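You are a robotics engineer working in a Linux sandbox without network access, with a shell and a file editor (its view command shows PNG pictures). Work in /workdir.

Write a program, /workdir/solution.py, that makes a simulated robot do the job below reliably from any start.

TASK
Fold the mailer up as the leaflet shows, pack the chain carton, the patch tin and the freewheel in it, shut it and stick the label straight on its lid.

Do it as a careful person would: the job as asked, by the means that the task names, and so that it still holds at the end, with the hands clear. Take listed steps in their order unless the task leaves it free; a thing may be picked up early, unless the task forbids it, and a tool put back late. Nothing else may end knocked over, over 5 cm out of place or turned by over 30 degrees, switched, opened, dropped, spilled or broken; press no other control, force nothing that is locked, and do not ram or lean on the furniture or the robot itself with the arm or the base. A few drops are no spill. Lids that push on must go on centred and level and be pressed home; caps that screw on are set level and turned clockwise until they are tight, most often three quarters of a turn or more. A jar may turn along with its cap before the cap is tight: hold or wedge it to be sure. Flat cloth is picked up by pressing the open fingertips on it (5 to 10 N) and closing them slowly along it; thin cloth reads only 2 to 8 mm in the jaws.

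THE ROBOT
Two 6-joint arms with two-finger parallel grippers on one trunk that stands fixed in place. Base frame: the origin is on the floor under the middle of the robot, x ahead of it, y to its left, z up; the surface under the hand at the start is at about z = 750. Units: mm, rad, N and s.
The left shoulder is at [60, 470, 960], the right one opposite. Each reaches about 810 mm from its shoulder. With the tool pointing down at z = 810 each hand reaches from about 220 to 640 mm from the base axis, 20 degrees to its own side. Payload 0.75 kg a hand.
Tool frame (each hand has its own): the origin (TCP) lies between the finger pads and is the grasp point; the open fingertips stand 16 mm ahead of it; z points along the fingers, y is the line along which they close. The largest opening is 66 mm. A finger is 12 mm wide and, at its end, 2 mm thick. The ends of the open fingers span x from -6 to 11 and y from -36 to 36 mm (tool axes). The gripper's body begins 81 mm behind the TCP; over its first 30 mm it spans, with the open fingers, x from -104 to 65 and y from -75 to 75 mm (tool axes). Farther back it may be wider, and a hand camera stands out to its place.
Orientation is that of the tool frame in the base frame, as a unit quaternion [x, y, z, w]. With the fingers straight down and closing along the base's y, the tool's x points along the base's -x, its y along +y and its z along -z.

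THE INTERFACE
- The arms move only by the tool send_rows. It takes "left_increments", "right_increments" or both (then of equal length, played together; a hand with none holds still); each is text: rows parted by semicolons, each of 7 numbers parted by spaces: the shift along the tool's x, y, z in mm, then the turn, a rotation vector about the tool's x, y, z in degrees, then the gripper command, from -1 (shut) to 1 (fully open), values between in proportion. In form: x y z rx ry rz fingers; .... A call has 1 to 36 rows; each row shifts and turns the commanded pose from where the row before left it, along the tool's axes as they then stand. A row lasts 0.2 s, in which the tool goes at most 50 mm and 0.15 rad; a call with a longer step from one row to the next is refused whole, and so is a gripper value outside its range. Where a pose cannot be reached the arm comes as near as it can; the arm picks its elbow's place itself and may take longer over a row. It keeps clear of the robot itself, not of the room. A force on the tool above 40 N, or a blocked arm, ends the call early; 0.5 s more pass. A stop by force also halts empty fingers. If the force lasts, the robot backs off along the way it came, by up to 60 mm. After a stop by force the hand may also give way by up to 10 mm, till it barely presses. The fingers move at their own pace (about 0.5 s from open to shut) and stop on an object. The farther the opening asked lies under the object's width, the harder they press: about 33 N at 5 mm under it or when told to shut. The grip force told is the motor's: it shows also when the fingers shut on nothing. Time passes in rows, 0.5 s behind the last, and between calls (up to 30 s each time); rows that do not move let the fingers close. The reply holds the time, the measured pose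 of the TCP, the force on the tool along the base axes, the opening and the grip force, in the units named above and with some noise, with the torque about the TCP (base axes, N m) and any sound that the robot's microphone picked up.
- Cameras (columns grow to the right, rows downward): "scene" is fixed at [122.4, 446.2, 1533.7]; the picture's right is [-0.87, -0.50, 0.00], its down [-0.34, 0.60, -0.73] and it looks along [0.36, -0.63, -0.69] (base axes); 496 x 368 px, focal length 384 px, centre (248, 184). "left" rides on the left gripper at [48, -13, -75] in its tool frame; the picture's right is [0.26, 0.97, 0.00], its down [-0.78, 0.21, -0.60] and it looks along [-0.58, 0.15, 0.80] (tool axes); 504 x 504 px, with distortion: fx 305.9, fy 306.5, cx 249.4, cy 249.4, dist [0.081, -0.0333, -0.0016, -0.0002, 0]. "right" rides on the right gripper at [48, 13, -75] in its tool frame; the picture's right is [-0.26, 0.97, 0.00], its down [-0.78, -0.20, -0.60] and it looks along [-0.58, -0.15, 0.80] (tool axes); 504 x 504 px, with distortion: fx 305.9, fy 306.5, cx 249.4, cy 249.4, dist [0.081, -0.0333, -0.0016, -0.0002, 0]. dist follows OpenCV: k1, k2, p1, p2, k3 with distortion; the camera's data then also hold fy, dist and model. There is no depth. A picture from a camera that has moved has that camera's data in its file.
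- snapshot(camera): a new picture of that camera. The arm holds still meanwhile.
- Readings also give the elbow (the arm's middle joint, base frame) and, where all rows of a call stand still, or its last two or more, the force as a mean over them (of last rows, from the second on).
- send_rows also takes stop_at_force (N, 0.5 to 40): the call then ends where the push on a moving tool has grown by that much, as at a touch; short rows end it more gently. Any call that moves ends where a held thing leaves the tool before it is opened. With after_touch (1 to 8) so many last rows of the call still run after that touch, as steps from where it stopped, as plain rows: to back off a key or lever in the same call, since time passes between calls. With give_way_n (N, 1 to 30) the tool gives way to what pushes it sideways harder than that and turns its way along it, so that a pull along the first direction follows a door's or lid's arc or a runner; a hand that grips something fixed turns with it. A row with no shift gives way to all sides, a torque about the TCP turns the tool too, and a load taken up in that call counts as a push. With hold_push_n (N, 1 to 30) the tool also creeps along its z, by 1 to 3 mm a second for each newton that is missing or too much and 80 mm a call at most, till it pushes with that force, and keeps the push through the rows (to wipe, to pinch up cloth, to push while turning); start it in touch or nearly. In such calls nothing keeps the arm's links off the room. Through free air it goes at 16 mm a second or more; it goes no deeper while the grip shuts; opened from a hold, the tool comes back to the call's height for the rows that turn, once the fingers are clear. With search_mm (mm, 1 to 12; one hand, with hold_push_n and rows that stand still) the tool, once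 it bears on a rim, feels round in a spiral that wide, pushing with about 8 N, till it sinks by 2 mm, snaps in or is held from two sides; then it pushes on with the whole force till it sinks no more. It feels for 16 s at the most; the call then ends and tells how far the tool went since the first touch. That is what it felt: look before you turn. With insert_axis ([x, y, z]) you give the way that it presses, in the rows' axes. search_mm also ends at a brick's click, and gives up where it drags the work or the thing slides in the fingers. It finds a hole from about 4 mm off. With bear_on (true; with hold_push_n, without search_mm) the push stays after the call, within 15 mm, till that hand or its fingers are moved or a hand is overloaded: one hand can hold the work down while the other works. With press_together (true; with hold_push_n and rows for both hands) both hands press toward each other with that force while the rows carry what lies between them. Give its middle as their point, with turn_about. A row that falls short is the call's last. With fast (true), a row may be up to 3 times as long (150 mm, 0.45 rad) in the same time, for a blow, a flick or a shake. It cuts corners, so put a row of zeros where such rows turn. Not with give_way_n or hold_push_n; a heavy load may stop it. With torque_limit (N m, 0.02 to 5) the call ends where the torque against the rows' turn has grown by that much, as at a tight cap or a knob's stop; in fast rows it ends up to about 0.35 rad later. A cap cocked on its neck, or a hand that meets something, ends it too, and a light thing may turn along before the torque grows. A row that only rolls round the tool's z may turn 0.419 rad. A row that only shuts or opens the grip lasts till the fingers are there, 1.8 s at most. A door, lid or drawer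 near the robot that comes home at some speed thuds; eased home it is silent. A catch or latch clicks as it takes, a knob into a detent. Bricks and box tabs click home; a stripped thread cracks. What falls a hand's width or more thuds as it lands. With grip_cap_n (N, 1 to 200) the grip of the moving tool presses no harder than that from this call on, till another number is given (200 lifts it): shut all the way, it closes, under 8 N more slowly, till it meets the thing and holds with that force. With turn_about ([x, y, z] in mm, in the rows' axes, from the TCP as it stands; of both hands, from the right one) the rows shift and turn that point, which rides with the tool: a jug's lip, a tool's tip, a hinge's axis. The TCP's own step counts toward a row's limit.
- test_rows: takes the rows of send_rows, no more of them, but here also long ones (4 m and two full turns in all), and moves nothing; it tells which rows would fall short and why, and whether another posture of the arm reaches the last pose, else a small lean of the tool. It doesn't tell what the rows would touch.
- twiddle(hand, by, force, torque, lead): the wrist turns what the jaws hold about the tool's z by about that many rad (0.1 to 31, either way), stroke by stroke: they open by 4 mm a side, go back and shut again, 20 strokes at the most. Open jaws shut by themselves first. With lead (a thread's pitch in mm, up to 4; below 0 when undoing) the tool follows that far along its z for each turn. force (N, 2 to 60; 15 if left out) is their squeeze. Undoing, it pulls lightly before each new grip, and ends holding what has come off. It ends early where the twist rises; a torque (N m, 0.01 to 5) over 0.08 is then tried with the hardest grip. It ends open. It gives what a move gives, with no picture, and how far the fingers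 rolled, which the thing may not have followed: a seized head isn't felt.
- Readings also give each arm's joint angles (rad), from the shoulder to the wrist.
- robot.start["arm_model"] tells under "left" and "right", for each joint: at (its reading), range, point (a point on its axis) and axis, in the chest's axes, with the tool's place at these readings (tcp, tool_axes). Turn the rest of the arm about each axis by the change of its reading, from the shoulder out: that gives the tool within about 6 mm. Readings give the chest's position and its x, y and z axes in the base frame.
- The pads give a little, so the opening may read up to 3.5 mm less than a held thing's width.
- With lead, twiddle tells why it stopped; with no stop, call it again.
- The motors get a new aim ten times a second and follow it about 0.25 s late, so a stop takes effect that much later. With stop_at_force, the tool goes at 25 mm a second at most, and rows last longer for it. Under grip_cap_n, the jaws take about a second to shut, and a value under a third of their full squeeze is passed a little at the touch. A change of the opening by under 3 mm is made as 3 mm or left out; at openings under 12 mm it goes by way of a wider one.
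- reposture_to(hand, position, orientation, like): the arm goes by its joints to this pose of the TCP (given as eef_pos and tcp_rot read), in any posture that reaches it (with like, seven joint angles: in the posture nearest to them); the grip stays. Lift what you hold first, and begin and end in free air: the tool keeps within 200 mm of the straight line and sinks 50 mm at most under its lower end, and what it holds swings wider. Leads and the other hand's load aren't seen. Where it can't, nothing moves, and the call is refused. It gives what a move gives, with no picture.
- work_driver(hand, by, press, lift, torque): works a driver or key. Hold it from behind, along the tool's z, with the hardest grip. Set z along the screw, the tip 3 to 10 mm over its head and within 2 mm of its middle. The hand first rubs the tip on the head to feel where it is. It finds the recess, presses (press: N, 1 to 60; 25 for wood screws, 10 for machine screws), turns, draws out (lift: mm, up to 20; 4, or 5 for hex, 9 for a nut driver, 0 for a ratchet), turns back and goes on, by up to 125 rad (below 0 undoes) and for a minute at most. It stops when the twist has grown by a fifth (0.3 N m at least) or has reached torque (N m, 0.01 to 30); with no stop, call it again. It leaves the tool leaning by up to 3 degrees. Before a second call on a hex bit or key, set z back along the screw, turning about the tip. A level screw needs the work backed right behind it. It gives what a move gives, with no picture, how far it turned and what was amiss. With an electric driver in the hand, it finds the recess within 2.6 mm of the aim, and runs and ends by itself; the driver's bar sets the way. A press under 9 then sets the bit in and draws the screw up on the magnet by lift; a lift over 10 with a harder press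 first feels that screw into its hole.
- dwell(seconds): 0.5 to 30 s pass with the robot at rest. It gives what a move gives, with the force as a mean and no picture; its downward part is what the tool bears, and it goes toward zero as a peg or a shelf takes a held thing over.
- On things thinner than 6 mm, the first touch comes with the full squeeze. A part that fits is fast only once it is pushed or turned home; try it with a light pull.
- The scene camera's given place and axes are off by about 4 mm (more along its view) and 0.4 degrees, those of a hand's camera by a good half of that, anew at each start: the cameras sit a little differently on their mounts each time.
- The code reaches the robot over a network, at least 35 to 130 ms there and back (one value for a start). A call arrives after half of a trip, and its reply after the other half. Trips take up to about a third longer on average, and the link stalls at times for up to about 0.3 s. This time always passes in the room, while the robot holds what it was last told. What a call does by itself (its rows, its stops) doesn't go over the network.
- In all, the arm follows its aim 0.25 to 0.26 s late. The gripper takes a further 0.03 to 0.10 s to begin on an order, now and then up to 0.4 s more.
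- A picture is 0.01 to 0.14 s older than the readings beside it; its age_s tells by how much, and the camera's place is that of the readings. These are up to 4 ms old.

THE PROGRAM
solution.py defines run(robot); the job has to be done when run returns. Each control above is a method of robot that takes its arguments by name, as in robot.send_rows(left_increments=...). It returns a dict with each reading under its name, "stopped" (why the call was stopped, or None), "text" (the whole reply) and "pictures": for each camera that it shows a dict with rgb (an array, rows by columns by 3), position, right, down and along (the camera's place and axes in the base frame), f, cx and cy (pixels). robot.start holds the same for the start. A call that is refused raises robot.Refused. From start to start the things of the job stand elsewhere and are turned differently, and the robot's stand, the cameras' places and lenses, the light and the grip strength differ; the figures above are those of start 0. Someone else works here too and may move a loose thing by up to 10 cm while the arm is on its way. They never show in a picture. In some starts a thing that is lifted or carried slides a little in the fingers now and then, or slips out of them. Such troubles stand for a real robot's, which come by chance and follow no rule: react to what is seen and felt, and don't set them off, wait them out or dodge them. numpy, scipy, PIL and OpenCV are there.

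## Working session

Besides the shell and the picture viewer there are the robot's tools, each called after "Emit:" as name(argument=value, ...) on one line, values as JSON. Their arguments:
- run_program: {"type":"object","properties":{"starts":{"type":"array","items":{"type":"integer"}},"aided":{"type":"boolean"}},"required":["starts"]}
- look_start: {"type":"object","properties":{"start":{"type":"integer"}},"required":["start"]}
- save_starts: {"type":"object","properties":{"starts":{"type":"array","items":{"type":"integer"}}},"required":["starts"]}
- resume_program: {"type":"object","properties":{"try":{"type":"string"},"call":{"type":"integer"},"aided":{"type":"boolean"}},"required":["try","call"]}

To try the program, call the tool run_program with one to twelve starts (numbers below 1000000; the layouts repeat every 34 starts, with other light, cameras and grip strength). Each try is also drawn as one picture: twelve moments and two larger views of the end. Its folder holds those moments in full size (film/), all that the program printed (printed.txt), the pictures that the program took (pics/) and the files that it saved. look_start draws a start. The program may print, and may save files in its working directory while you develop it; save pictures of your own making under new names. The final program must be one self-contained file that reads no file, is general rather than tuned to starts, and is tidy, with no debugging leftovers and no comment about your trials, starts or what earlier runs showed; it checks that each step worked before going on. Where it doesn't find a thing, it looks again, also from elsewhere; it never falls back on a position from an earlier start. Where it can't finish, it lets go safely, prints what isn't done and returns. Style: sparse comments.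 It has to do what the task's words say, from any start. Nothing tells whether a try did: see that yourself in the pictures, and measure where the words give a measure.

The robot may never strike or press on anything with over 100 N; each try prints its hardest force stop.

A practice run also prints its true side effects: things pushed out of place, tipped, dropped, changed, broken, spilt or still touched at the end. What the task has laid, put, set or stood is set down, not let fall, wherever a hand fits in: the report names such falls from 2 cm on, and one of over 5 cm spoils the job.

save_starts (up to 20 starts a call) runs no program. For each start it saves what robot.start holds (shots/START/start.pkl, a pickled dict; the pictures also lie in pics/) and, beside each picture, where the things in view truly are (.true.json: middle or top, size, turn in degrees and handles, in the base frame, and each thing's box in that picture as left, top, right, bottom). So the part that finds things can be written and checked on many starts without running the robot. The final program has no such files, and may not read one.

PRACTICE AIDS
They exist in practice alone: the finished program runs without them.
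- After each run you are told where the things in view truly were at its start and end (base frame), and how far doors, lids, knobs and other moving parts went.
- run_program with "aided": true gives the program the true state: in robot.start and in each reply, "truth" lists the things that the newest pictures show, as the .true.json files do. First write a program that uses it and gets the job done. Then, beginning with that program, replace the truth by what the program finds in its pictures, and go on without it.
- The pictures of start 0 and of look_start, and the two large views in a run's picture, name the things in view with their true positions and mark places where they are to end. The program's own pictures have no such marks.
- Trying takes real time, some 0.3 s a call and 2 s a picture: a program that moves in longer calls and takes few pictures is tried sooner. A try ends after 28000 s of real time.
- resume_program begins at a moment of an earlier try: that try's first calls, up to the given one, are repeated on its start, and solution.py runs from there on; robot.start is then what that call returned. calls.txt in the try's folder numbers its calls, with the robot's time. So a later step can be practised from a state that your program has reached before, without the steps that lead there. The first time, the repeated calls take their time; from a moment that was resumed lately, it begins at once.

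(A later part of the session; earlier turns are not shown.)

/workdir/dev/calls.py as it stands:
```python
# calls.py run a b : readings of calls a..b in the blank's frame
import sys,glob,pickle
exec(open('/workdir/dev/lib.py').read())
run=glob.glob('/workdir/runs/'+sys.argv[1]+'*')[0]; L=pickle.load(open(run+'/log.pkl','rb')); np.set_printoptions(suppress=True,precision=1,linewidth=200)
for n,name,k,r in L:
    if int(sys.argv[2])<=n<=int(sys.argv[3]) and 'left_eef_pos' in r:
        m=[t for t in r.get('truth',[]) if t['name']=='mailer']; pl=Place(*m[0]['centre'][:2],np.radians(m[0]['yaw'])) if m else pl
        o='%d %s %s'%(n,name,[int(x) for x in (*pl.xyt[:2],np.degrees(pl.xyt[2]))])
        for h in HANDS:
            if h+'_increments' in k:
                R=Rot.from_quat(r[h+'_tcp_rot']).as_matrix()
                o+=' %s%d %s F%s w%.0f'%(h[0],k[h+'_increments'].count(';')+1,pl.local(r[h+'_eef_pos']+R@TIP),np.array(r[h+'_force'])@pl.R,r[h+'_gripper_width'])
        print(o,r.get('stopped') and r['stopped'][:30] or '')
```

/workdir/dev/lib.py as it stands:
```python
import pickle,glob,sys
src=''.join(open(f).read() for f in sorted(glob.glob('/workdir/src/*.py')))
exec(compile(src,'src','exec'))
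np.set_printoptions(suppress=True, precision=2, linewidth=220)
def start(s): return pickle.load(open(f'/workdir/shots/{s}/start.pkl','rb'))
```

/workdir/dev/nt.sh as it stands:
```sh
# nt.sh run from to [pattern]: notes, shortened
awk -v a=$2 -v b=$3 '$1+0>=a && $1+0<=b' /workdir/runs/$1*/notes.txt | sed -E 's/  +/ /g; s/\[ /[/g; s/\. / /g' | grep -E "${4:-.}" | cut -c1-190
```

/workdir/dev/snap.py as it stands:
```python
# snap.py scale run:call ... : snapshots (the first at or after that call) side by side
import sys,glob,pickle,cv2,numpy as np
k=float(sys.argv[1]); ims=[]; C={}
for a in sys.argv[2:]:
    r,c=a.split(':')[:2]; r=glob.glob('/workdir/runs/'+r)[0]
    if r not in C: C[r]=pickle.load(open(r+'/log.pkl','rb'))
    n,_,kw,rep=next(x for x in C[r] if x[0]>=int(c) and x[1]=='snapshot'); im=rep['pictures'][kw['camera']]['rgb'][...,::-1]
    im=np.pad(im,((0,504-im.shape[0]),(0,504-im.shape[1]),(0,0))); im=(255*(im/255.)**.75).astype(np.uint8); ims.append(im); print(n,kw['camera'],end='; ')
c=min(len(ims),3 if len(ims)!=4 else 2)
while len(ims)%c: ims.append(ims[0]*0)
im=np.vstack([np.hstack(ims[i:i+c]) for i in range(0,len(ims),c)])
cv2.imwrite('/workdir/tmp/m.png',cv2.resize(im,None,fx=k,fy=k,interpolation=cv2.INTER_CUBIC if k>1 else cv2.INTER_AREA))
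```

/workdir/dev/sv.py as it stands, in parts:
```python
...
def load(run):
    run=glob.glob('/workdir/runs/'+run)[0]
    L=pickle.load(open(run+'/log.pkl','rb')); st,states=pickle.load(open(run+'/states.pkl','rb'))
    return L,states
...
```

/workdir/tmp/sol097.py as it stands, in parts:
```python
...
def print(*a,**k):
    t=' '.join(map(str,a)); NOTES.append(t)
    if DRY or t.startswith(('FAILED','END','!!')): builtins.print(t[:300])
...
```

```bash
cd /workdir && python dev/calls.py 097_start5 244 252; python - <<'E'
import pickle
L=pickle.load(open('/workdir/runs/097_start5/log.pkl','rb'))
for n,name,k,r in L:
    if n in (247,248): print(n,k,r['text'][:900],'\n')
E
for s in 2 8 13 22 1; do echo $s; grep -E "squeezed|low|push" runs/097_start$s/notes.txt | head -5 | cut -c1-110; done; cat dev/forces.py
```

```text
244 send_rows [359, -26, -88] r7 [91.7 -2.2 41.7] F[ 5.2 -4.6  5.1] w54 
245 dwell [359, -26, -88] 
246 send_rows [359, -27, -88] r4 [87.1 -2.8 20.3] F[ 7.3 -5.2  2.6] w40 
247 send_rows [358, -29, -87] r9 [86.8 -4.  22.6] F[-6.8  4.9 -2.3] w15 
248 send_rows [358, -28, -87] r9 [89.2 -4.  20. ] F[ 3.5 -3.6 -0.7] w8 stopped in row 4 (left hand): 
249 send_rows [357, -28, -88] l8 [-92.8  -5.2  73.8] F[ 8.   3.8 -4.8] w20 r8 [ 91.1 -13.4  69.9] F[-8.4  6.9 -3.1] w26 
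250 send_rows [357, -28, -88] l23 [-283.4   -1.7  168.2] F[ 3.1  7.  -2.8] w66 r23 [225.8 -19.4 168.3] F[-2.4  8.8 -1.9] w66 
251 send_rows [357, -28, -88] l5 [-283.8   -1.5  166.9] F[ 2.   6.6 -1. ] w66 r5 [226.4 -19.2 166.9] F[-0.2  6.2 -0.1] w66 
247 {'right_increments': '-0.728 -0.678 0.178 0.008 0.005 0.000 0.111; -0.729 -0.675 0.178 0.008 0.004 -0.000 0.010; -0.730 -0.674 0.179 0.007 0.004 -0.000 -0.091; 2.255 0.273 -7.283 0.541 0.394 0.106 -0.212; 1.971 0.479 -6.676 0.483 0.353 0.092 -0.333; 0.385 1.769 -0.019 -0.020 -0.017 -0.029 -0.455; 0.763 1.193 -0.341 0.055 0.035 -0.003 -0.576; -0.000 -0.000 0.000 -0.000 -0.000 0.000 -0.576; -0.000 -0.000 0.000 -0.000 -0.000 0.000 -0.576'} clock: 724.5
left_eef_pos: [364.2, 63.1, 791.9]
left_tcp_rot: [0.965, -0.013, 0.26, 0.0]
left_force: [-0.6, -1.3, 0.5]
left_mean force: [-0.53, -0.96, 0.03]
left_wrist_torque: [0.12, 0.06, -0.02]
left_gripper_width: 1.7
left_grasp_force: 32.7
left_joint angles: [1.107, 0.649, 0.0, 1.642, -0.735, 0.731, -1.534]
left_elbow: [163.0, 265.0, 1163.1]
right_eef_pos: [350.4, -116.0, 787.2]
right_tcp_rot: [0.994, 0.005, 0.111, -0.003]
right_force: [4.5, 7.0, -2.3]
right_mean force: [5.26, 9.2, -2.09]
right_wrist_torque: [0.16, 0.03, 0.0]
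right_gripper_width: 15.2
right_grasp_force: 6.7
right_joint angles: [0.96, 0.553, 0.0, 1.756, -0.271, 0.716, -2.0]
right_elbow: [179.0, -299.1, 1184.0]
right joints allow a turn about the tool's z of: [5.061, -1.047]
chest position: [0.0, -0.0, 960.1]
chest axes: [[1.0, 0.0, 0.0], [0.0, 1.0, 0.0], [0.0, 0.0, 1.0]] 

248 {'right_increments': '-0.000 -0.000 0.000 -0.000 -0.000 0.000 -0.273; -0.000 -0.000 0.000 -0.000 -0.000 0.000 -0.273; -8.269 5.956 20.286 -1.480 -1.139 -0.050 -0.273; -0.000 0.000 -0.000 -0.000 -0.000 0.000 -1.000; -0.000 0.000 -0.000 -0.000 -0.000 0.000 -1.000; -0.000 0.000 -0.000 -0.000 -0.000 0.000 -1.000; -0.000 0.000 -0.000 -0.000 -0.000 0.000 -1.000; -0.000 0.000 -0.000 -0.000 -0.000 0.000 -1.000; -0.000 0.000 -0.000 -0.000 -0.000 0.000 -1.000'} clock: 727.0
left_eef_pos: [366.0, 64.2, 793.2]
left_tcp_rot: [0.965, -0.011, 0.261, -0.001]
left_force: [0.2, -2.6, 0.0]
left_wrist_torque: [0.31, 0.14, 0.08]
left_gripper_width: 2.0
left_grasp_force: 32.8
left_joint angles: [1.101, 0.648, 0.0, 1.642, -0.735, 0.733, -1.534]
left_elbow: [163.0, 266.0, 1163.1]
right_eef_pos: [350.6, -117.4, 784.6]
right_tcp_rot: [0.994, 0.006, 0.11, -0.002]
right_force: [-3.4, -3.7, -0.7]
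right_wrist_torque: [0.31, -0.28, 0.04]
right_gripper_width: 8.2
right_grasp_force: 33.3
right_joint angles: [0.958, 0.557, 0.0, 1.759, -0.272, 0.71, -2.0]
right_elbow: [179.8, -299.1, 1183.0]
right joints allow a turn about the tool's z of: [5.061, -1.047]
chest position: [0.0, -0.0, 960.1]
chest axes: [[1.0, 0.0, 0.0], [0.0, 1.0, 0.0], [0.0, 0.0, 1.0]]
stops so far: 1, the hardest at 40 N
stopped in row 4 (left hand): the force on the tool passed its limit at 40 N (the 

2
235 squeezed r [87.5 -1.4 20.8] e[0. 0. 0.] F[-2  2  0] w14 [349 -24 751 y-92 t0] LBE90 LFE90 RBE90 RFE90 RIW1
236 low r [87.7 -2.  16.4] e[-0.3  2.   2.4] F[-2  3  9] w8 [349 -24 751 y-92 t0] LBE90 LFE90 RBE90 RFE90 RIW1
237 low r [87.6 -2.  16. ] e[-0.4  2.1  6. ] F[ 1 -1 14] w8 [349 -24 751 y-92 t0] LBE90 LFE90 RBE90 RFE90 RIW1
238 push r [87.4 -2.1 16.1] e[-0.7  1.9  6.1] F[-3  4 38] w8 [349 -24 751 y-92 t0] LBE90 LFE90 RBE90 RFE90 RIW
241 push r [88.5 -4.4 67.7] e[ 0.5 -0.3 -0.3] F[-5  5 31] w0 [349 -24 752 y-92 t0] LBE90 LFE90 RBE90 RFE90 RIW
8
243 squeezed r [86.4 -1.3 20.6] e[-0.6  2.7  1.6] F[-9  6 -2] w16 [351 -23 752 y-91 t0] LBE90 LFE88 RBE89 RFE9
244 low r [89.6 -0.1 17.6] e[1.6 3.9 3.6] F[ 1 -2 15] w8 [352 -23 751 y-90 t0] LBE90 LFE88 RBE90 RFE90 RIW111 
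245 low r [90.3 -0.7 11.7] e[2.2 3.3 1.7] F[ 5 -3 10] w8 [352 -23 751 y-90 t0] LBE90 LFE88 RBE90 RFE90 RIW111 
246 push r [90.2 -0.6 10.5] e[2.2 3.4 0.5] F[-7  7 30] w8 [352 -23 751 y-90 t0] LBE90 LFE88 RBE90 RFE90 RIW102
249 push r [90.8 -1.  67.5] e[ 2.8  3.  -0.5] F[-5  5 29] w0 [352 -23 752 y-90 t0] LBE90 LFE88 RBE89 RFE90 RIW
13
239 squeezed r [87.8 -0.4 23.3] e[0. 0. 0.] F[-3  1  0] w14 [347 -16 751 y-99 t0] LBE91 LFE91 RBE90 RFE90 RIW1
240 low r [88.2 -5.1 13.3] e[ 0.2 -1.1 -0.7] F[ 5 -1  2] w8 [347 -17 752 y-99 t0] LBE91 LFE91 RBE90 RFE90 RIW1
241 low r [88.4 -5.  12.3] e[ 0.4 -1.   2.3] F[ 8 -2  7] w8 [347 -17 751 y-99 t0] LBE91 LFE91 RBE90 RFE90 RIW1
242 push r [88.6 -4.7 11.8] e[ 0.6 -0.7  1.8] F[-5  4 31] w8 [347 -17 751 y-99 t0] LBE91 LFE91 RBE90 RFE90 RIW
245 push r [87.7 -4.5 67.8] e[-0.3 -0.5 -0.2] F[-8  6 25] w0 [347 -17 752 y-99 t0] LBE91 LFE91 RBE90 RFE90 RIW
22
239 squeezed r [84.2 -1.9 24.7] e[-2.8  2.1  5.7] F[-10   5  -3] w18 [343 -39 753 y-88 t1] LBE88 LFE90 RBE90 R
240 low r [86.7  0.  22.8] e[-1.3  4.   8.8] F[ 1 -1 13] w8 [345 -37 752 y-87 t0] LBE89 LFE88 RBE90 RFE90 RIW1
241 low r [89.5 -3.2 11. ] e[1.4 0.8 1. ] F[ 2 -2  5] w8 [345 -40 752 y-87 t1] LBE87 LFE88 RBE90 RFE90 RIW110 
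242 push r [90.  -3.  10.3] e[2.  1.1 0.3] F[-6  5 23] w8 [345 -40 752 y-87 t0] LBE87 LFE88 RBE90 RFE90 RIW104
245 push r [90.8 -1.5 67.8] e[ 2.8  2.5 -0.2] F[-7  8 28] w0 [348 -38 753 y-86 t1] LBE87 LFE88 RBE90 RFE90 RIW
1
283 squeezed r [87.9 -0.4 21.1] e[0.9 3.6 2.1] F[-8  6 -1] w16 [344 -28 752 y-90 t0] LBE88 LFE88 RBE90 RFE90 R
284 low r [91.1 -1.4 12.9] e[ 3.1  2.6 -1.1] F[0 0 7] w8 [344 -28 752 y-90 t0] LBE88 LFE88 RBE90 RFE90 RIW109 
285 low r [91.  -1.8  8.4] e[ 3.   2.2 -1.6] F[ 1 -1  3] w8 [344 -28 752 y-90 t0] LBE88 LFE88 RBE90 RFE90 RIW1
286 push r [91.5 -1.7  7.8] e[ 3.4  2.3 -2.2] F[-4  4 24] w8 [344 -28 752 y-90 t0] LBE88 LFE88 RBE90 RFE90 RIW
289 push r [89.7 -1.3 67.3] e[ 1.6  2.8 -0.7] F[-8  8 25] w0 [344 -28 752 y-90 t0] LBE88 LFE88 RBE90 RFE90 RIW
# forces.py runglob thr: calls whose end force passes thr, with the next note
import sys,glob,pickle,numpy as np,collections
out=collections.defaultdict(list)
for run in sorted(glob.glob('/workdir/runs/'+sys.argv[1]+'*')):
    L=pickle.load(open(run+'/log.pkl','rb')); notes=[(int(l.split()[0]),l.split()[1]) for l in open(run+'/notes.txt') if l.split() and l.split()[0].isdigit()]
    for n,name,k,r in L:
        if name!='send_rows': continue
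        for h in ('left','right'):
            f=np.linalg.norm(r[h+'_force'])
            if f>float(sys.argv[2]): out[next((t for m,t in notes if m>=n),'end'),h[0],h+'_increments' in k].append(int(f))
for k,v in out.items(): print(k,len(v),sorted(v)[-8:])
```

```bash
cd /workdir && sh dev/nt.sh 097_start12 296 345 | cut -c1-175; echo; grep -hE " (pried|side) " runs/097_start*/notes.txt | grep -E "\[ ?-?(1[89]|2[01])[0-9]\.[0-9]? " | sed -E 's/  +/ /g; s/\[ /[/g; s/\. / /g; s/(LBE|LFE|RBE|RFE|FW|BW)[0-9]+ ?//g' | cut -c1-125
```

```text
297 push r [91.8 -1.6 68.5] e[3.8 2.4 0.5] F[1 -1 24] w0 [328 -21 752 y-84 t0] LBE86 LFE90 RBE90 RFE90 RIW90 ROW90 RWT91 
305 == t901 v1 s0.21 err [-1 2.5 0.3] LID-7 RT-5 | [330 -20 751 y-85 t0] BW86 FW88 RBE90 RFE90 RIW89 ROW90 RWT91 
308 closed l [-194.4 -12.8 4.6] e[1.2 2.2 1.4] F[-13 -7 8] w52 [330 -20 751 y-85 t0] FW88 LFE90 RBE90 RFE90 RIW89 ROW90 RWT91 
309 pried l [-185 -11.5 41 ] e[-1.5 3.5 -1.3] F[-6 0 -4] w49 [331 -21 751 y-85 t0] FW88 LFE90 LIW16 LWT18 RBE90 RFE90 RIW89 ROW90 RWT91 
310 side l [-203.5 -12.7 15.1] e[-1.8 2.3 1.4] F[-6 -5 16] w58 [331 -21 751 y-85 t0] FW88 LWT4 RBE90 RFE90 RIW89 ROW90 RWT91 
317 == t927 v2 s0.22 err [0 -2 -0.3] | [331 -21 751 y-85 t0] LBE86 LWT4 RBE90 RFE90 RIW89 ROW90 RWT90 stops so far: 1, the hardest at 40 N
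322 == t939 v1 s0.22 err [0 2 0.3] LID-7 | [331 -25 751 y-85 t0] BW87 FW88 LFE90 RBE90 RFE90 RIW90 ROW90 RWT91 stops so far: 1, the hardest at 40 N
331 == t955 v2 s0.22 err [0 -1.5 -0.3] | [331 -24 751 y-85 t0] LBE86 LWT4 RBE90 RFE90 RIW90 ROW90 RWT90 stops so far: 2, the hardest at 40 N
336 == t967 v1 s0.21 err [-1 1.5 0.5] LID-7 | [332 -25 751 y-86 t0] BW87 FW88 LFE90 RBE90 RFE90 RIW90 ROW90 RWT90 stops so far: 2, the hardest at 40 N
339 closed l [-196.7 -14.6 4.2] e[-1 0.5 0.9] F[-12 -4 6] w49 [332 -25 751 y-86 t0] FW88 LFE90 LWT4 RBE90 RFE90 RIW90 ROW90 RWT90 stops so far: 2, the hardest at 40 N
340 pried l [-182.9 -13.9 44.8] e[0.7 1.1 2.5] F[-5 1 -3] w34 [332 -25 751 y-86 t0] FW88 LFE90 LIW18 LWT31 RBE90 RFE90 RIW90 ROW90 RWT90 stops so far: 2, the hardest at 40 N
341 side l [-203.5 -16.2 14.7] e[-1.8 -1.2 1 ] F[-4 0 12] w58 [332 -25 752 y-85 t0] FW88 LIW5 LWT11 RBE90 RFE90 RIW90 ROW90 RWT90 stops so far: 2, the hardest at 40 N
343 side l [-62.7 -13.2 64.5] e[-6.4 3.5 -0.5] F[-15 -3 4] w59 [334 -26 751 y-87 t0] LBE90 LFE90 LIW5 LOW90 LWT12 RBE90 RFE90 RIW90 ROW90 RWT90 stops so far: 2, the hardest at

245 pried r [185.9 -13.8 41.8] e[2.3 1.2 -0.5] F[9 -2 -2] w53 [347 -30 751 y-90 t0] RIW21 RWT15 
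246 side r [202.7 -14.5 14.7] e[1 0.5 1.1] F[2 -2 14] w57 [347 -30 751 y-90 t0] RIW4 
301 pried l [-184 -13.8 44.3] e[-0.4 1.2 2 ] F[-8 -3 -3] w51 [345 -29 751 y-90 t0] LIW22 LWT18 RIW88 ROW90 RWT93 
302 side l [-201.8 -15 14.6] e[-0.1 0 1 ] F[2 2 3] w58 [345 -29 751 y-90 t0] LIW6 LWT4 RIW88 ROW90 RWT93 
261 pried r [187 -13.7 43 ] e[3.4 1.4 0.7] F[9 -4 -1] w49 [349 -25 751 y-89 t0] RIW24 RWT14 
262 side r [201.6 -14.1 14.2] e[-0.1 0.9 0.5] F[0 0 4] w58 [350 -25 751 y-89 t0] RIW6 
317 pried l [-185.3 -13.2 42 ] e[-1.7 1.8 -0.3] F[-6 1 -4] w50 [345 -26 751 y-89 t0] LIW24 LWT15 RIW86 ROW90 RWT94 
318 side l [-202.4 -14.2 14.6] e[-0.7 0.8 1 ] F[-1 -3 9] w58 [345 -26 752 y-89 t0] LIW9 RIW86 ROW90 RWT94 
253 pried r [187.9 -14.7 40.8] e[4.3 0.3 -1.5] F[8 -1 -4] w53 [326 -19 751 y-87 t0] RIW20 RWT15 
254 side r [204 -14.9 14.5] e[2.3 0.1 0.9] F[5 -4 16] w57 [326 -19 751 y-87 t0] RIW5 
309 pried l [-185 -11.5 41 ] e[-1.5 3.5 -1.3] F[-6 0 -4] w49 [331 -21 751 y-85 t0] LIW16 LWT18 RIW89 ROW90 RWT91 
310 side l [-203.5 -12.7 15.1] e[-1.8 2.3 1.4] F[-6 -5 16] w58 [331 -21 751 y-85 t0] LWT4 RIW89 ROW90 RWT91 
340 pried l [-182.9 -13.9 44.8] e[0.7 1.1 2.5] F[-5 1 -3] w34 [332 -25 751 y-86 t0] LIW18 LWT31 RIW90 ROW90 RWT90 stops so fa
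341 side l [-203.5 -16.2 14.7] e[-1.8 -1.2 1 ] F[-4 0 12] w58 [332 -25 752 y-85 t0] LIW5 LWT11 RIW90 ROW90 RWT90 stops so far
201 pried r [189 -14.8 42.2] e[5.4 0.2 -0.1] F[14 -4 0] w51 [350 -18 751 y-96 t0] RIW22 RWT14 
202 side r [201.7 -15.5 14.8] e[-0 -0.5 1.1] F[-1 0 3] w58 [350 -18 751 y-96 t0] RIW4 
273 pried l [-186.4 -13.8 43.9] e[-2.8 1.2 1.6] F[-6 -1 -4] w47 [346 -28 751 y-90 t0] LIW18 LWT20 RIW95 ROW90 RWT85 
274 side l [-204.9 -15.1 14.9] e[-3.2 -0.1 1.2] F[-2 0 9] w58 [346 -28 751 y-90 t0] LIW2 LWT3 RIW95 ROW90 RWT85 
197 pried r [185.8 -14.3 42.9] e[2.2 0.7 0.6] F[10 -1 -3] w54 [348 -26 751 y-91 t0] RIW22 RWT15 
198 side r [200.6 -15.4 14.7] e[-1.1 -0.4 1.1] F[-2 3 3] w58 [348 -26 751 y-91 t0] RIW6 
253 pried l [-185.1 -13.3 42.5] e[-1.5 1.7 0.2] F[-8 -1 -3] w52 [349 -28 751 y-92 t0] LIW25 LWT15 RIW94 ROW90 RWT86 
254 side l [-201.5 -15.2 15.2] e[0.2 -0.2 1.6] F[-3 -2 10] w58 [349 -28 751 y-92 t0] LIW8 RIW94 ROW90 RWT86 
197 pried r [185.3 -14.4 44.3] e[1.7 0.6 2 ] F[8 -3 -3] w53 [346 -40 751 y-87 t0] RIW23 RWT16 
198 side r [202.5 -15.4 15.2] e[0.8 -0.4 1.6] F[3 -4 13] w58 [346 -40 751 y-87 t0] RIW6 
257 pried l [-184.6 -13.6 41.8] e[-1 1.4 -0.5] F[-7 0 -5] w45 [351 -42 751 y-86 t0] LIW17 LWT19 RIW96 ROW90 RWT85 
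258 side l [-202.3 -14.9 14.2] e[-0.6 0.1 0.6] F[-3 -2 11] w58 [351 -42 752 y-86 t0] LIW2 LWT4 RIW96 ROW90 RWT85 
205 pried r [186.1 -14.6 43.6] e[2.5 0.4 1.3] F[11 -4 -2] w48 [355 -29 751 y-89 t0] RIW24 RWT15 
206 side r [201.9 -15 14.3] e[0.2 -0 0.7] F[-1 2 3] w58 [355 -29 751 y-89 t0] RIW6 
205 pried r [189.7 -14.6 41 ] e[6.1 0.4 -1.3] F[12 -5 0] w54 [355 -26 751 y-89 t0] RIW20 RWT13 
206 side r [201.9 -13.8 14.8] e[0.2 1.2 1.2] F[2 -3 10] w57 [355 -26 751 y-89 t0] RIW3 
261 pried l [-188.7 -13.9 40.7] e[-5.1 1.1 -1.6] F[-9 -2 -3] w50 [360 -23 751 y-88 t0] LIW19 LWT17 RIW94 ROW90 RWT87 
262 side l [-204.1 -15.4 14.7] e[-2.4 -0.4 1.1] F[-1 0 8] w58 [360 -23 751 y-88 t0] LIW5 LWT2 RIW94 ROW90 RWT87 
281 pried r [186.8 -14.3 41.7] e[3.2 0.7 -0.6] F[10 -2 -2] w50 [349 -29 751 y-90 t0] RIW21 RWT14 
282 side r [201.9 -15.2 14.7] e[0.2 -0.2 1.1] F[0 -2 9] w58 [349 -29 751 y-90 t0] RIW5 
337 pried l [-183.7 -13.6 43.8] e[-0.1 1.4 1.5] F[-6 0 -4] w50 [351 -31 751 y-90 t0] LIW17 LWT21 RIW94 ROW90 RWT87 
338 side l [-201.1 -16.6 15.1] e[0.6 -1.6 1.5] F[0 0 7] w58 [351 -31 752 y-89 t0] LIW3 LWT6 RIW94 ROW90 RWT87 
```

```bash
cd /workdir && python dev/calls.py 097_start12 306 326 | cut -c1-150; python dev/calls.py 097_start12 337 342 | cut -c1-150; cat tmp/o1.txt tmp/o2.txt | grep -v '^!!' | cut -c1-150
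```

```text
306 send_rows [330, -20, -85] l18 [-205.5  -16.8   15.6] F[0.5 1.  3.4] w58 
307 send_rows [330, -20, -85] l5 [-204.9  -16.8    3.7] F[-0.2 -1.5 20.6] w58 
308 send_rows [330, -20, -85] l7 [-196.6  -14.     3.3] F[-12.7  -6.6   8.4] w52 
309 send_rows [331, -21, -85] l19 [-188.6  -13.1   39.6] F[-6.4  0.2 -4.2] w49 
310 send_rows [331, -21, -85] l7 [-205.2  -18.6   13.4] F[-5.9 -5.  15.7] w58 
311 send_rows [331, -21, -85] l36 [-204.1  -17.9   13.2] F[-1.5  2.3  6.1] w58 stopped in row 3 (left hand): 
312 send_rows [331, -21, -85] l8 [-231.5  -19.2   62.8] F[ 6.1  5.  -5.7] w66 r8 [101.7 -41.2  83.7] F[-1.6  0.7 -5.6] w27 
313 send_rows [331, -21, -85] l22 [-274.5   42.2  164.5] F[-2.5 -6.5 -0.6] w66 r22 [231.2  -5.2 170.2] F[-1.1 -0.4  2.3] w66 
314 send_rows [331, -21, -85] l5 [-274.5   42.2  164.4] F[-1.7 -1.8  2. ] w66 r5 [233.1  -5.5 164.2] F[ 0.6 -2.9  2.8] w66 
318 send_rows [331, -21, -85] r23 [ 96.7 -29.5  78.9] F[-1.1  0.2  3.6] w30 
319 send_rows [331, -25, -85] r11 [ 96.8 -18.3  36.2] F[ 3.  -2.9 10.4] w9 
320 send_rows [331, -25, -85] l5 [-278.3   41.7  163.1] F[-0.2  0.   2.7] w66 
323 send_rows [331, -25, -85] l18 [-210.3  -20.9   10.3] F[0.3 1.6 3.3] w58 
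324 send_rows [331, -25, -85] l5 [-208.6  -20.3    3.4] F[-10.   -8.8  23.2] w59 
325 send_rows [331, -24, -85] l7 [-204.9  -19.2    3.7] F[ 2.7  0.8 -0.4] w60 stopped in row 4 (left hand): 
326 send_rows [331, -24, -85] l8 [-215.6  -20.9   53.9] F[ 3.2  1.1 -5.8] w66 r8 [103.4 -32.   82.3] F[ 0.2  0.9 -5.8] w27 
337 send_rows [332, -25, -86] l18 [-206.8  -17.8   12.5] F[1.6 2.3 4.2] w58 
338 send_rows [332, -25, -86] l5 [-205.4  -19.3    3.5] F[ 0.8  0.1 17.9] w58 
339 send_rows [332, -25, -86] l7 [-197.7  -16.8    2.8] F[-11.6  -4.    5.6] w49 
340 send_rows [332, -25, -86] l19 [-184.3  -15.5   43.4] F[-5.2  1.  -3.3] w34 
341 send_rows [332, -25, -85] l7 [-203.5  -18.5   12.9] F[-4.4 -0.3 12.5] w58 
342 send_rows [332, -25, -86] l36 [-99.4 -21.3  64.6] F[-6.3 -3.   2.4] w58 
```

```bash
cd /workdir && sh dev/nt.sh 097_start9 29 56 | cut -c1-175; python dev/calls.py 097_start9 30 34 | cut -c1-150; python - <<'E'
import pickle
L=pickle.load(open('/workdir/runs/097_start9/log.pkl','rb'))
for n,name,k,r in L:
    if 25<=n<=56:
        t=[t for t in r.get('truth',[]) if t['name']=='chain carton']
        if t: print(n,t[0]['centre'],t[0]['yaw'],t[0]['tilt'],end=' | ')
E
cat tmp/o1.txt tmp/o2.txt | grep -v '^!!' | cut -c1-150
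```

```text
29 survey {'patch': (597, 215, 48), 'freew': (267, 241, 0), 'chain': (434, 181, 87)}
29 room 676 345 -687 spot [348 -25 750.] l [-459 211.6 332.3] e[-0.4 0.8 1.1] F[7 7 3] w66 [317 -195 751 y-67 t0] 
31 close 1.31 [0.7 0.7 0 ] l [-278.8 247 73 ] e[-1 1.3 2.5] F[2 1 3] w66 [317 -195 751 y-67 t0] 
33 gripped l [-297.8 258.5 5.4] e[-0.3 2.3 1.4] F[-8 -3 5] w0 [317 -195 751 y-67 t0] 
49 survey {'patch': (597, 215, 48), 'freew': (267, 241, 0), 'chain': (362, 175, 99)}
49 room 676 345 -687 spot [348 -25 750.] l [-458.6 210.6 332.3] e[-1.3 1 1.2] F[6 8 3] w66 [317 -195 751 y-67 t0] 
51 close 1.27 [0.5 1.5 0 ] l [-297.9 181.4 71.3] e[-0.4 1 0.7] F[2 0 3] w66 [317 -195 751 y-67 t0] 
53 gripped l [-320.9 187.6 4.9] e[-1.3 0.8 0.9] F[0 0 7] w51 [317 -195 751 y-67 t0] 
30 send_rows [317, -195, -67] l20 [-274.2  248.5   70.3] F[2.5 0.9 3. ] w66 
32 send_rows [317, -195, -67] l4 [-293.   257.3   31.3] F[3.1 0.1 3.9] w66 
33 send_rows [317, -195, -67] l11 [-293.3  259.6    2.4] F[-7.8 -2.9  5. ] w0 
34 send_rows [317, -195, -67] l8 [-287.5  245.3   33.7] F[-1.9  0.3 -4.7] w18 r8 [167.9   7.4 258. ] F[-0.7 -2.3 -0.3] w66 
25 [437.0, 179.0, 759.0] 87.0 0 | 26 [437.0, 179.0, 759.0] 87.0 0 | 27 [437.0, 179.0, 759.0] 87.0 0 | 28 [437.0, 179.0, 759.0] 87.0 0 | 29 [437.0, 179.0, 759.0] 87.0 0 | 30 [437.0, 179.0, 759.0] 87.0 0 | 31 [437.0, 179.0, 759.0] 87.0 0 | 32 [366.0, 174.0, 759.0] 98.0 0 | 33 [366.0, 174.0, 759.0] 98.0 0 | 34 [366.0, 174.0, 759.0] 98.0 0 | 35 [366.0, 174.0, 759.0] 98.0 0 | 36 [366.0, 174.0, 759.0] 98.0 0 | 37 [366.0, 174.0, 759.0] 98.0 0 | 38 [366.0, 174.0, 759.0] 98.0 0 | 39 [366.0, 174.0, 759.0] 98.0 0 | 40 [366.0, 174.0, 759.0] 98.0 0 | 41 [366.0, 174.0, 759.0] 98.0 0 | 42 [366.0, 174.0, 759.0] 98.0 0 | 43 [366.0, 174.0, 759.0] 98.0 0 | 44 [366.0, 174.0,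 759.0] 98.0 0 | 45 [366.0, 174.0, 759.0] 98.0 0 | 46 [366.0, 174.0, 759.0] 98.0 0 | 47 [366.0, 174.0, 759.0] 98.0 0 | 48 [366.0, 174.0, 759.0] 98.0 0 | 49 [366.0, 174.0, 759.0] 98.0 0 | 50 [366.0, 174.0, 759.0] 98.0 0 | 51 [366.0, 174.0, 759.0] 98.0 0 | 52 [366.0, 174.0, 759.0] 98.0 0 | 53 [366.0, 174.0, 759.0] 98.0 0 | 54 [364.0, 175.0, 770.0] 98.0 1 | 55 [536.0, 288.0, 796.0] 179.0 1 | 56 [536.0, 289.0, 785.0] 179.0 1 | END 529 1455.8 [372 -39 751 y-90 t0] BW91 FW89 LIW92 LLW97 LOW90 LWT88 L92 RIW88 RLW89 ROW90 RWT92 TF88
END 463 1253.5 [350 -28 751 y-91 t0] BW90 FW90 L-30 RFE90 RIW92 ROW90 RWT88
Traceback (most recent call last):
  File "/workdir/tmp/t24.py", line 20, in <module>
    try: run(rp)
         ~~~^^^^
  File "sol", line 1907, in run
  File "sol", line 1960, in run
  File "sol", line 1842, in fill
  File "sol", line 1810, in work
  File "sol", line 1528, in pack
  File "sol", line 1431, in take
  File "sol", line 393, in look
  File "sol", line 1878, in f
  File "/workdir/tmp/t24.py", line 12, in f
    s.i+=1; _,nm,kw,r=s.L[s.i]; assert nm==n,(s.i,nm,n); return r
                                       ^^^^^
AssertionError: (464, 'send_rows', 'snapshot')
```

```bash
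cd /workdir && cat dev/moves.py; python dev/moves.py 09 2>&1 | cut -c1-170 | tail -30; cat tmp/o1.txt tmp/o2.txt | grep END | cut -c1-50
```

```text
# moves.py runglob : things that changed place, with the call span
import sys,glob,pickle,numpy as np
for run in sorted(glob.glob('/workdir/runs/'+sys.argv[1]+'*')):
    L=pickle.load(open(run+'/log.pkl','rb')); last={}; ev={}
    for n,name,k,r in L:
        for t in r.get('truth',[]):
            a=t['name']
            if a in ('mailer','label feeder','mailer leaflet','patch tin','freewheel','chain carton'):
                c=np.array(t['centre'])
                if a in last and np.linalg.norm(c-last[a][1])>(12 if a=='mailer' else 2.5):
                    e=ev.setdefault(a,[])
                    if e and last[a][0]-e[-1][1]<=2: e[-1][1]=n; e[-1][3]=c
                    else: e.append([last[a][0],n,last[a][1],c])
                last[a]=n,c
    print(run.split('start')[-1],'|'.join(' %s:'%a.split()[-1]+','.join(' %d-%d(%+d %+d)'%(i,j,*(d-c)[:2]) for i,j,c,d in e) for a,e in ev.items()))
26 
26 
26 
26  tin: 335-339(-200 -256), 350-354(-37 -262)| freewheel: 348-354(-114 -343)| mailer: 350-354(-5 -265)
26  tin: 335-339(-197 -256)| freewheel: 348-354(-116 -342)| carton: 363-367(-5 -312)
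26 
1  freewheel: 29-34(+208 +80)| mailer: 45-46(+43 +63)| tin: 45-46(-4 +22)
10  freewheel: 29-32(+15 +28), 43-48(+14 +83), 349-355(-20 -344), 410-411(+0 +2)| tin: 50-51(-41 +99), 314-315(-1 +17), 327-331(-161 -176)| mailer: 63-64(-17 +128), 72-73
11  freewheel: 29-33(+230 +104)| carton: 38-41(-7 +158)| mailer: 53-54(+40 +87)
13  freewheel: 30-33(+38 +224), 311-313(-85 -48), 326-332(-150 -292), 354-355(+3 +1), 360-361(+3 -1)| mailer: 45-46(+35 +79), 54-55(+2 +18)| tin: 297-301(-106 -213), 360-
14  freewheel: 30-33(-7 +171)| mailer: 45-46(+10 +107)
2  carton: 30-33(+251 +109)| tin: 31-32(+21 +30)| freewheel: 36-37(-34 +89)| mailer: 49-50(+38 +111)
3  tin: 29-33(+192 +111), 305-309(-231 -294), 364-365(+3 -1), 385-386(+3 -1)| freewheel: 37-41(+21 +173), 318-324(-135 -352), 364-365(+3 -1)| mailer: 53-54(+46 +108)| car
4  carton: 30-33(+55 +158), 334-338(-230 -320), 374-375(+2 -2), 384-385(-8 +0)| mailer: 45-46(+33 +68), 54-55(+12 +14)| freewheel: 266-268(-64 +54), 319-325(+105 -382), 3
5  freewheel: 30-33(+273 +154)| tin: 38-41(-39 +132)| mailer: 53-54(+80 +138), 62-63(+2 +17)
6  freewheel: 29-33(+166 +117)| carton: 38-41(-105 +166)| mailer: 53-54(-17 +105), 62-63(-7 +17)
8  freewheel: 29-33(+279 +120), 318-323(-230 -349)| tin: 38-41(-12 +236), 305-309(-131 -306)| mailer: 53-54(+47 +58), 62-63(+8 +9)| carton: 333-337(-118 -227)
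9  carton: 30-33(+97 +111)| mailer: 45-46(+25 +121), 54-55(+13 +23), 63-64(+8 +11)| tin: 306-310(-228 -206)
1  tin: 33-39(+330 +114), 352-355(-274 -92), 358-366(+23 -206), 446-448(+4 -5)| freewheel: 44-51(+115 +78), 376-379(-188 -97), 382-390(+24 -256), 440-441(+1 -3), 447-448(
10  freewheel: 32-41(+29 +112), 392-395(-71 -103), 398-408(+32 -252), 463-464(+2 -3), 469-470(+2 -5)| carton: 41-42(+68 +27), 417-419(-249 -93), 422-429(+25 -238), 463-46
12  tin: 33-39(+169 +37), 405-407(-147 -52), 410-418(+25 -207), 514-515(+3 +3)| freewheel: 44-50(+130 +163), 428-431(-54 -65), 434-444(+21 -248), 514-515(+4 +3), 544-545(
13  freewheel: 33-41(+38 +223), 348-351(-276 -99), 354-364(+24 -252), 411-412(+3 +0), 419-420(+3 -1)| mailer: 51-52(+21 +74), 59-60(+1 +25)| tin: 325-327(-147 -15), 330-3
17  freewheel: 32-39(+358 +134)| carton: 45-51(-60 +198)| mailer: 63-64(-18 +26), 258-259(+2 -13)
2  carton: 33-39(+250 +108), 353-355(-258 -86), 358-365(+13 -243), 391-392(+2 +2), 399-400(+1 +3)| freewheel: 43-44(-35 +91), 329-331(-221 +15), 334-342(+20 -252)| mailer
22  freewheel: 32-41(+58 +102), 349-352(-166 -110), 355-365(+41 -249), 396-397(+3 +1)| tin: 45-51(-91 +220), 306-308(-18 -45), 326-328(-44 -64), 331-339(+36 -202)| mailer
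5  freewheel: 33-38(+272 +154)| tin: 45-50(-39 +132)| mailer: 63-64(+80 +140), 71-72(+3 +15), 272-274(+8 +4)
8  freewheel: 33-39(+277 +123), 336-339(-258 -96), 342-352(+24 -254), 383-384(+5 +4), 399-400(+3 -2), 407-408(+1 -4), 413-414(+0 -7)| tin: 44-51(-10 +238), 313-315(-163 -
9  carton: 31-32(-71 -5), 53-59(+170 +115), 434-436(-206 -84), 439-446(+19 -237)| mailer: 71-72(+9 +119), 79-80(+21 +32), 508-520(+17 +4)| tin: 386-388(-267 -8), 391-399(
END 529 1455.8 [372 -39 751 y-90 t0] BW91 FW89 LIW
END 463 1253.5 [350 -28 751 y-91 t0] BW90 FW90 L-3
```

```bash
cd /workdir && cat dev/e52.py dev/dry.py | head -90; sh dev/nt.sh 097_start9 175 250 "over|==|!!" | cut -c1-170;  sh dev/nt.sh 097_start8 150 185 "over|==|!!" | cut -c1-170
```

```text
@guarded
def run(b,robot,V):
    b.box=DRY; b.arms['left'].goal=vec(*PARK); b.arms['right'].goal=vec(*PARK)
    def t(f,*a):
        try: f(*a)
        except Failed as e:
            import traceback; print('FAILED',f.__name__,a,e,[f.name for f in traceback.extract_tb(e.__traceback__)][2:4])
            for h,arm in b.arms.items(): arm.goal=vec(*STAND_BY); arm.opening=66; arm.push=0*EZ
    t(b.fold_back_ear,1)
    t(b.fold_back_ear,-1)
    t(b.raise_front)
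    t(b.overfold_front)
    t(b.fold_front_ear,-1)
    t(b.fold_front_ear,1)
    t(b.lift_side,1)
    t(b.roll_right_side)
    t(b.lift_side,-1)
    t(b.roll_left_side)
    t(b.bend_lid_back)
    t(b.shut)
# kinematic dry run of solution.py: reach, slab, table and hand-hand clearance
import sys,io,contextlib,traceback
g={}; exec(open('/workdir/dev/geo.py').read(),g)
s={'__name__':'sol'}; exec(compile(open('/workdir/solution.py').read(),'/workdir/solution.py','exec'),s); np=s['np']
seen={}; RP=[]
def play(self,paths,options=None):
    where=[f.lineno for f in traceback.extract_stack() if f.filename.endswith('solution.py') and f.name not in ('move','go','swing','hop','do','reach','sense','stand_by','check')][-1]
    stack=[f.name for f in traceback.extract_stack()]; where=(where,[f.lineno for f in traceback.extract_stack() if f.name=='run'][-1])
    for i in range(max(map(len,paths.values()))):
        for h,p in paths.items():
            a=self.arms[h]; q,a.opening,a.push=p[min(i,len(p)-1)]; a.goal=a.q=q.copy(); a.width=max(a.opening,2.6)
        o=g['clear'](getattr(self,'box',None) or g['Place'](2000,0,0),self.folds,**{h:(*a.pose,a.opening) for h,a in self.arms.items()})
        for k,d in o.items():
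            if (k[1]=='table' or k[1] in g['PANELS']) and ((k[0][2]=='f' and (k[1]=='table' or 'reach' not in stack or k[0][0] not in [h[0] for h in paths] or i<9)) or d>(1 if k[0][2]=='f' else 6)): continue
            if ':' in k[1] and d>12: continue
            seen.setdefault(where,{})[k]=min(d,seen.get(where,{}).get(k,99))
        RP.append((where,*self.arms['right'].pose,self.arms['right'].opening))
    return None
s['Bot'].play=play; s['DRY']=s['Place'](float(sys.argv[2]),float(sys.argv[3]),np.radians(float(sys.argv[4]) if len(sys.argv)>4 else -90)) if len(sys.argv)>3 else True; s['Log'].save=lambda self:None
S=g['start'](int(sys.argv[1]) if len(sys.argv)>1 else 19)
import json,glob
for f in glob.glob('/workdir/shots/%d/pics/*scene.true.json'%(int(sys.argv[1]) if len(sys.argv)>1 else 19)):
    t=json.load(open(f)); TR=t if isinstance(t,list) else [v for v in t.values() if isinstance(v,list)][0]
if not s['RESUME']: S['truth']=TR
class Fake:
    start=dict(S); Refused=Exception
    def __getattr__(self,n): return lambda **k: dict(S)
if s['RESUME']: Fake.start={'pictures':{}}; s['RESUME']['start']['pictures']=S['pictures']
s['Bot'].update=lambda self,r:None
buf=io.StringIO()
try:
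  with contextlib.redirect_stdout(buf): s['run'](Fake())
except Exception as e: print('EXC',repr(e),traceback.extract_tb(e.__traceback__)[-1][1:3])
for l in buf.getvalue().split('\n'):
    if 'FAILED' in l or 'DRY' in l: print(l)
L=open('/workdir/solution.py').read().split('\n')
done=set()
for w,o in seen.items():
  key=g['fmt'](dict(sorted(o.items(),key=lambda x:x[1])[:3]))
  if key not in done: done.add(key); print('DRY',L[w[1]-1].strip()[:44],'|',L[w[0]-1].strip()[:34],'->',g['fmt'](dict(sorted(o.items(),key=lambda x:x[1])[:3])))

import pickle; pickle.dump([(L[w[1]-1].strip()[4:]+' '+L[w[0]-1].strip()[5:30],*r) for w,*r in RP],open('/workdir/tmp/rp.pkl','wb'))
183 == t488 v2 s0.17 err [1 -1.5 -0.3] RB+7 | [345 -28 752 y-90 t0] LBE102 LFE-6 RBE102 
188 over l [4.9 -13.4 32.8] e[-4.1 5 11.3] F[-3 -2 3] w0 [346 -27 751 y-90 t0] FW50 LBE102 LFE-6 RBE102 
197 == t542 v4 s0.17 err [0.5 -2.5 -0.3] RB+7 | [346 -26 752 y-90 t0] LBE102 LFE-6 RBE102 
203 == t552 v2 s0.17 err [0.5 -1.5 -0.3] RB+7 | [346 -26 752 y-90 t0] LBE102 LFE-6 RBE102 
208 over l [5.5 -13.5 28.9] e[-3.5 5 7.4] F[-3 -2 2] w0 [346 -26 751 y-90 t0] FW51 LBE102 LFE-6 RBE102 
217 == t607 v4 s0.17 err [0.5 -1.5 -0.3] RB+7 | [345 -27 752 y-90 t0] LBE102 LFE-6 RBE102 
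223 == t616 v2 s0.17 err [1 -1 -0.3] RB+7 | [345 -27 752 y-90 t0] LBE102 LFE-6 RBE102 
228 over l [11.1 -18.8 34 ] e[2.1 -0.4 12.5] F[-4 -6 7] w0 [346 -27 751 y-90 t0] FW144 LBE102 LFE-24 RBE102 RFE-22 
237 == t670 v4 s0.18 err [1 -2 -0.3] RB+7 | [345 -27 752 y-90 t0] LBE102 LFE-6 RBE102 RFE-9 
243 == t679 v2 s0.17 err [0 -1.5 -0.5] RB+7 | [345 -27 752 y-90 t0] LBE102 LFE-6 RBE102 RFE-9 
248 over l [12.4 -21.6 26 ] e[3.4 -3.2 4.5] F[-3 -7 9] w0 [346 -26 751 y-90 t0] FW149 LBE102 LFE-39 RBE102 RFE-37 
167 == t428 v2 s0.20 err [-0.5 -2 -0 ] | [353 -24 752 y-89 t0] LFE-6 RBE102 
172 over l [14.5 -23.3 24.5] e[5.5 -4.8 2.9] F[-4 -8 11] w0 [354 -25 751 y-89 t0] FW149 LBE102 LFE-39 RBE102 RFE-36 
177 == t476 v2 s0.17 err [0 -2 -0.] LF-5 RF-5 | [353 -25 751 y-89 t0] LFE-6 RBE102 RFE-18 
183 ear over l [-62.4 -39.6 34.4] e[-8.7 6.5 -0 ] F[-7 0 6] w4 [355 -23 751 y-89 t0] FW86 LFE151 RBE102 RFE-18 
```

```bash
cd /workdir && python dev/calls.py 097_start9 184 189 | cut -c1-150; python dev/calls.py 097_start9 224 229 | cut -c1-150;  python dev/calls.py 097_start8 168 173 | cut -c1-150; python - <<'E'
import pickle
L=pickle.load(open('/workdir/runs/097_start9/log.pkl','rb'))
for n,name,k,r in L:
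    if n in (186,187): print(n,[l for l in r['text'].split('\n') if not l.startswith(('left_','right_','chest'))],[(t['name'][7:],t['now']) for t in r['truth'] if 'now' in t and abs(t['now'])>2])
E
python dev/snap.py .6 097_start9:182 097_start9:183 097_start9:192
```

```text
184 send_rows [345, -28, -90] r30 [35.2 28.4 18.9] F[-1.1  1.3  3.5] w0 
185 send_rows [346, -27, -90] r7 [35.2 27.3  7.6] F[ 4.1 -4.  18.6] w0 
186 send_rows [346, -27, -90] l28 [  11.8 -133.    77.9] F[ 0.1 -0.2  4.2] w0 
187 send_rows [346, -27, -90] l25 [  6.9 -19.2  27.3] F[-7.6 -6.5  1.9] w0 
188 dwell [346, -27, -90] 
189 send_rows [346, -27, -90] l11 [ 11.9 -92.1  45.6] F[-9.5 -5.3  1.1] w0 
224 send_rows [345, -27, -90] r30 [35.6 27.6 16.1] F[-1.9  1.8  3.2] w0 
225 send_rows [345, -27, -90] r7 [34.2 29.   7.4] F[-1.5  4.6 16.9] w0 
226 send_rows [345, -27, -90] l28 [   7.7 -129.6   51.4] F[0.6 0.6 3.6] w0 
227 send_rows [345, -27, -90] l24 [ 12.2 -24.1  30.2] F[-8.1 -9.7 10.2] w0 
228 dwell [346, -27, -90] 
229 send_rows [346, -27, -90] l11 [  9.9 -89.3  42.3] F[-14.8  -6.2   6.6] w0 
168 send_rows [353, -24, -89] r30 [29.9 20.9 15.1] F[-2.2  1.2  3.2] w0 
169 send_rows [353, -24, -89] r7 [31.6 20.9  3.1] F[-1.2 -2.8 17. ] w0 
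170 send_rows [353, -24, -89] l28 [   6.6 -132.8   21.3] F[2.2 1.9 2.8] w0 
171 send_rows [353, -24, -89] l25 [ 13.6 -27.3  25.5] F[-11.7 -13.8  15.9] w0 
172 dwell [354, -25, -89] 
173 send_rows [354, -25, -89] l11 [  8.  -90.7  31.3] F[-11.3  -5.8   1.8] w0 
186 ['clock: 504.1', "left hand out of reach, approached as far as the arm can: row 24 (row 24: the arm would meet the robot's body; short by 3.0 mm and 0.0 rad)", "left joints allow a turn about the tool's z of: [5.411, -0.524]"] [('right back ear', 101.9), ('front wall', 50.0), ('left back ear', 102.1), ('left front ear', -5.6)]
187 ['clock: 509.7', "left joints allow a turn about the tool's z of: [4.887, -1.047]"] [('front wall', 49.9), ('right back ear', 101.9), ('left back ear', 102.1), ('left front ear', -5.6)]
182 left; 183 scene; 192 left; 
```

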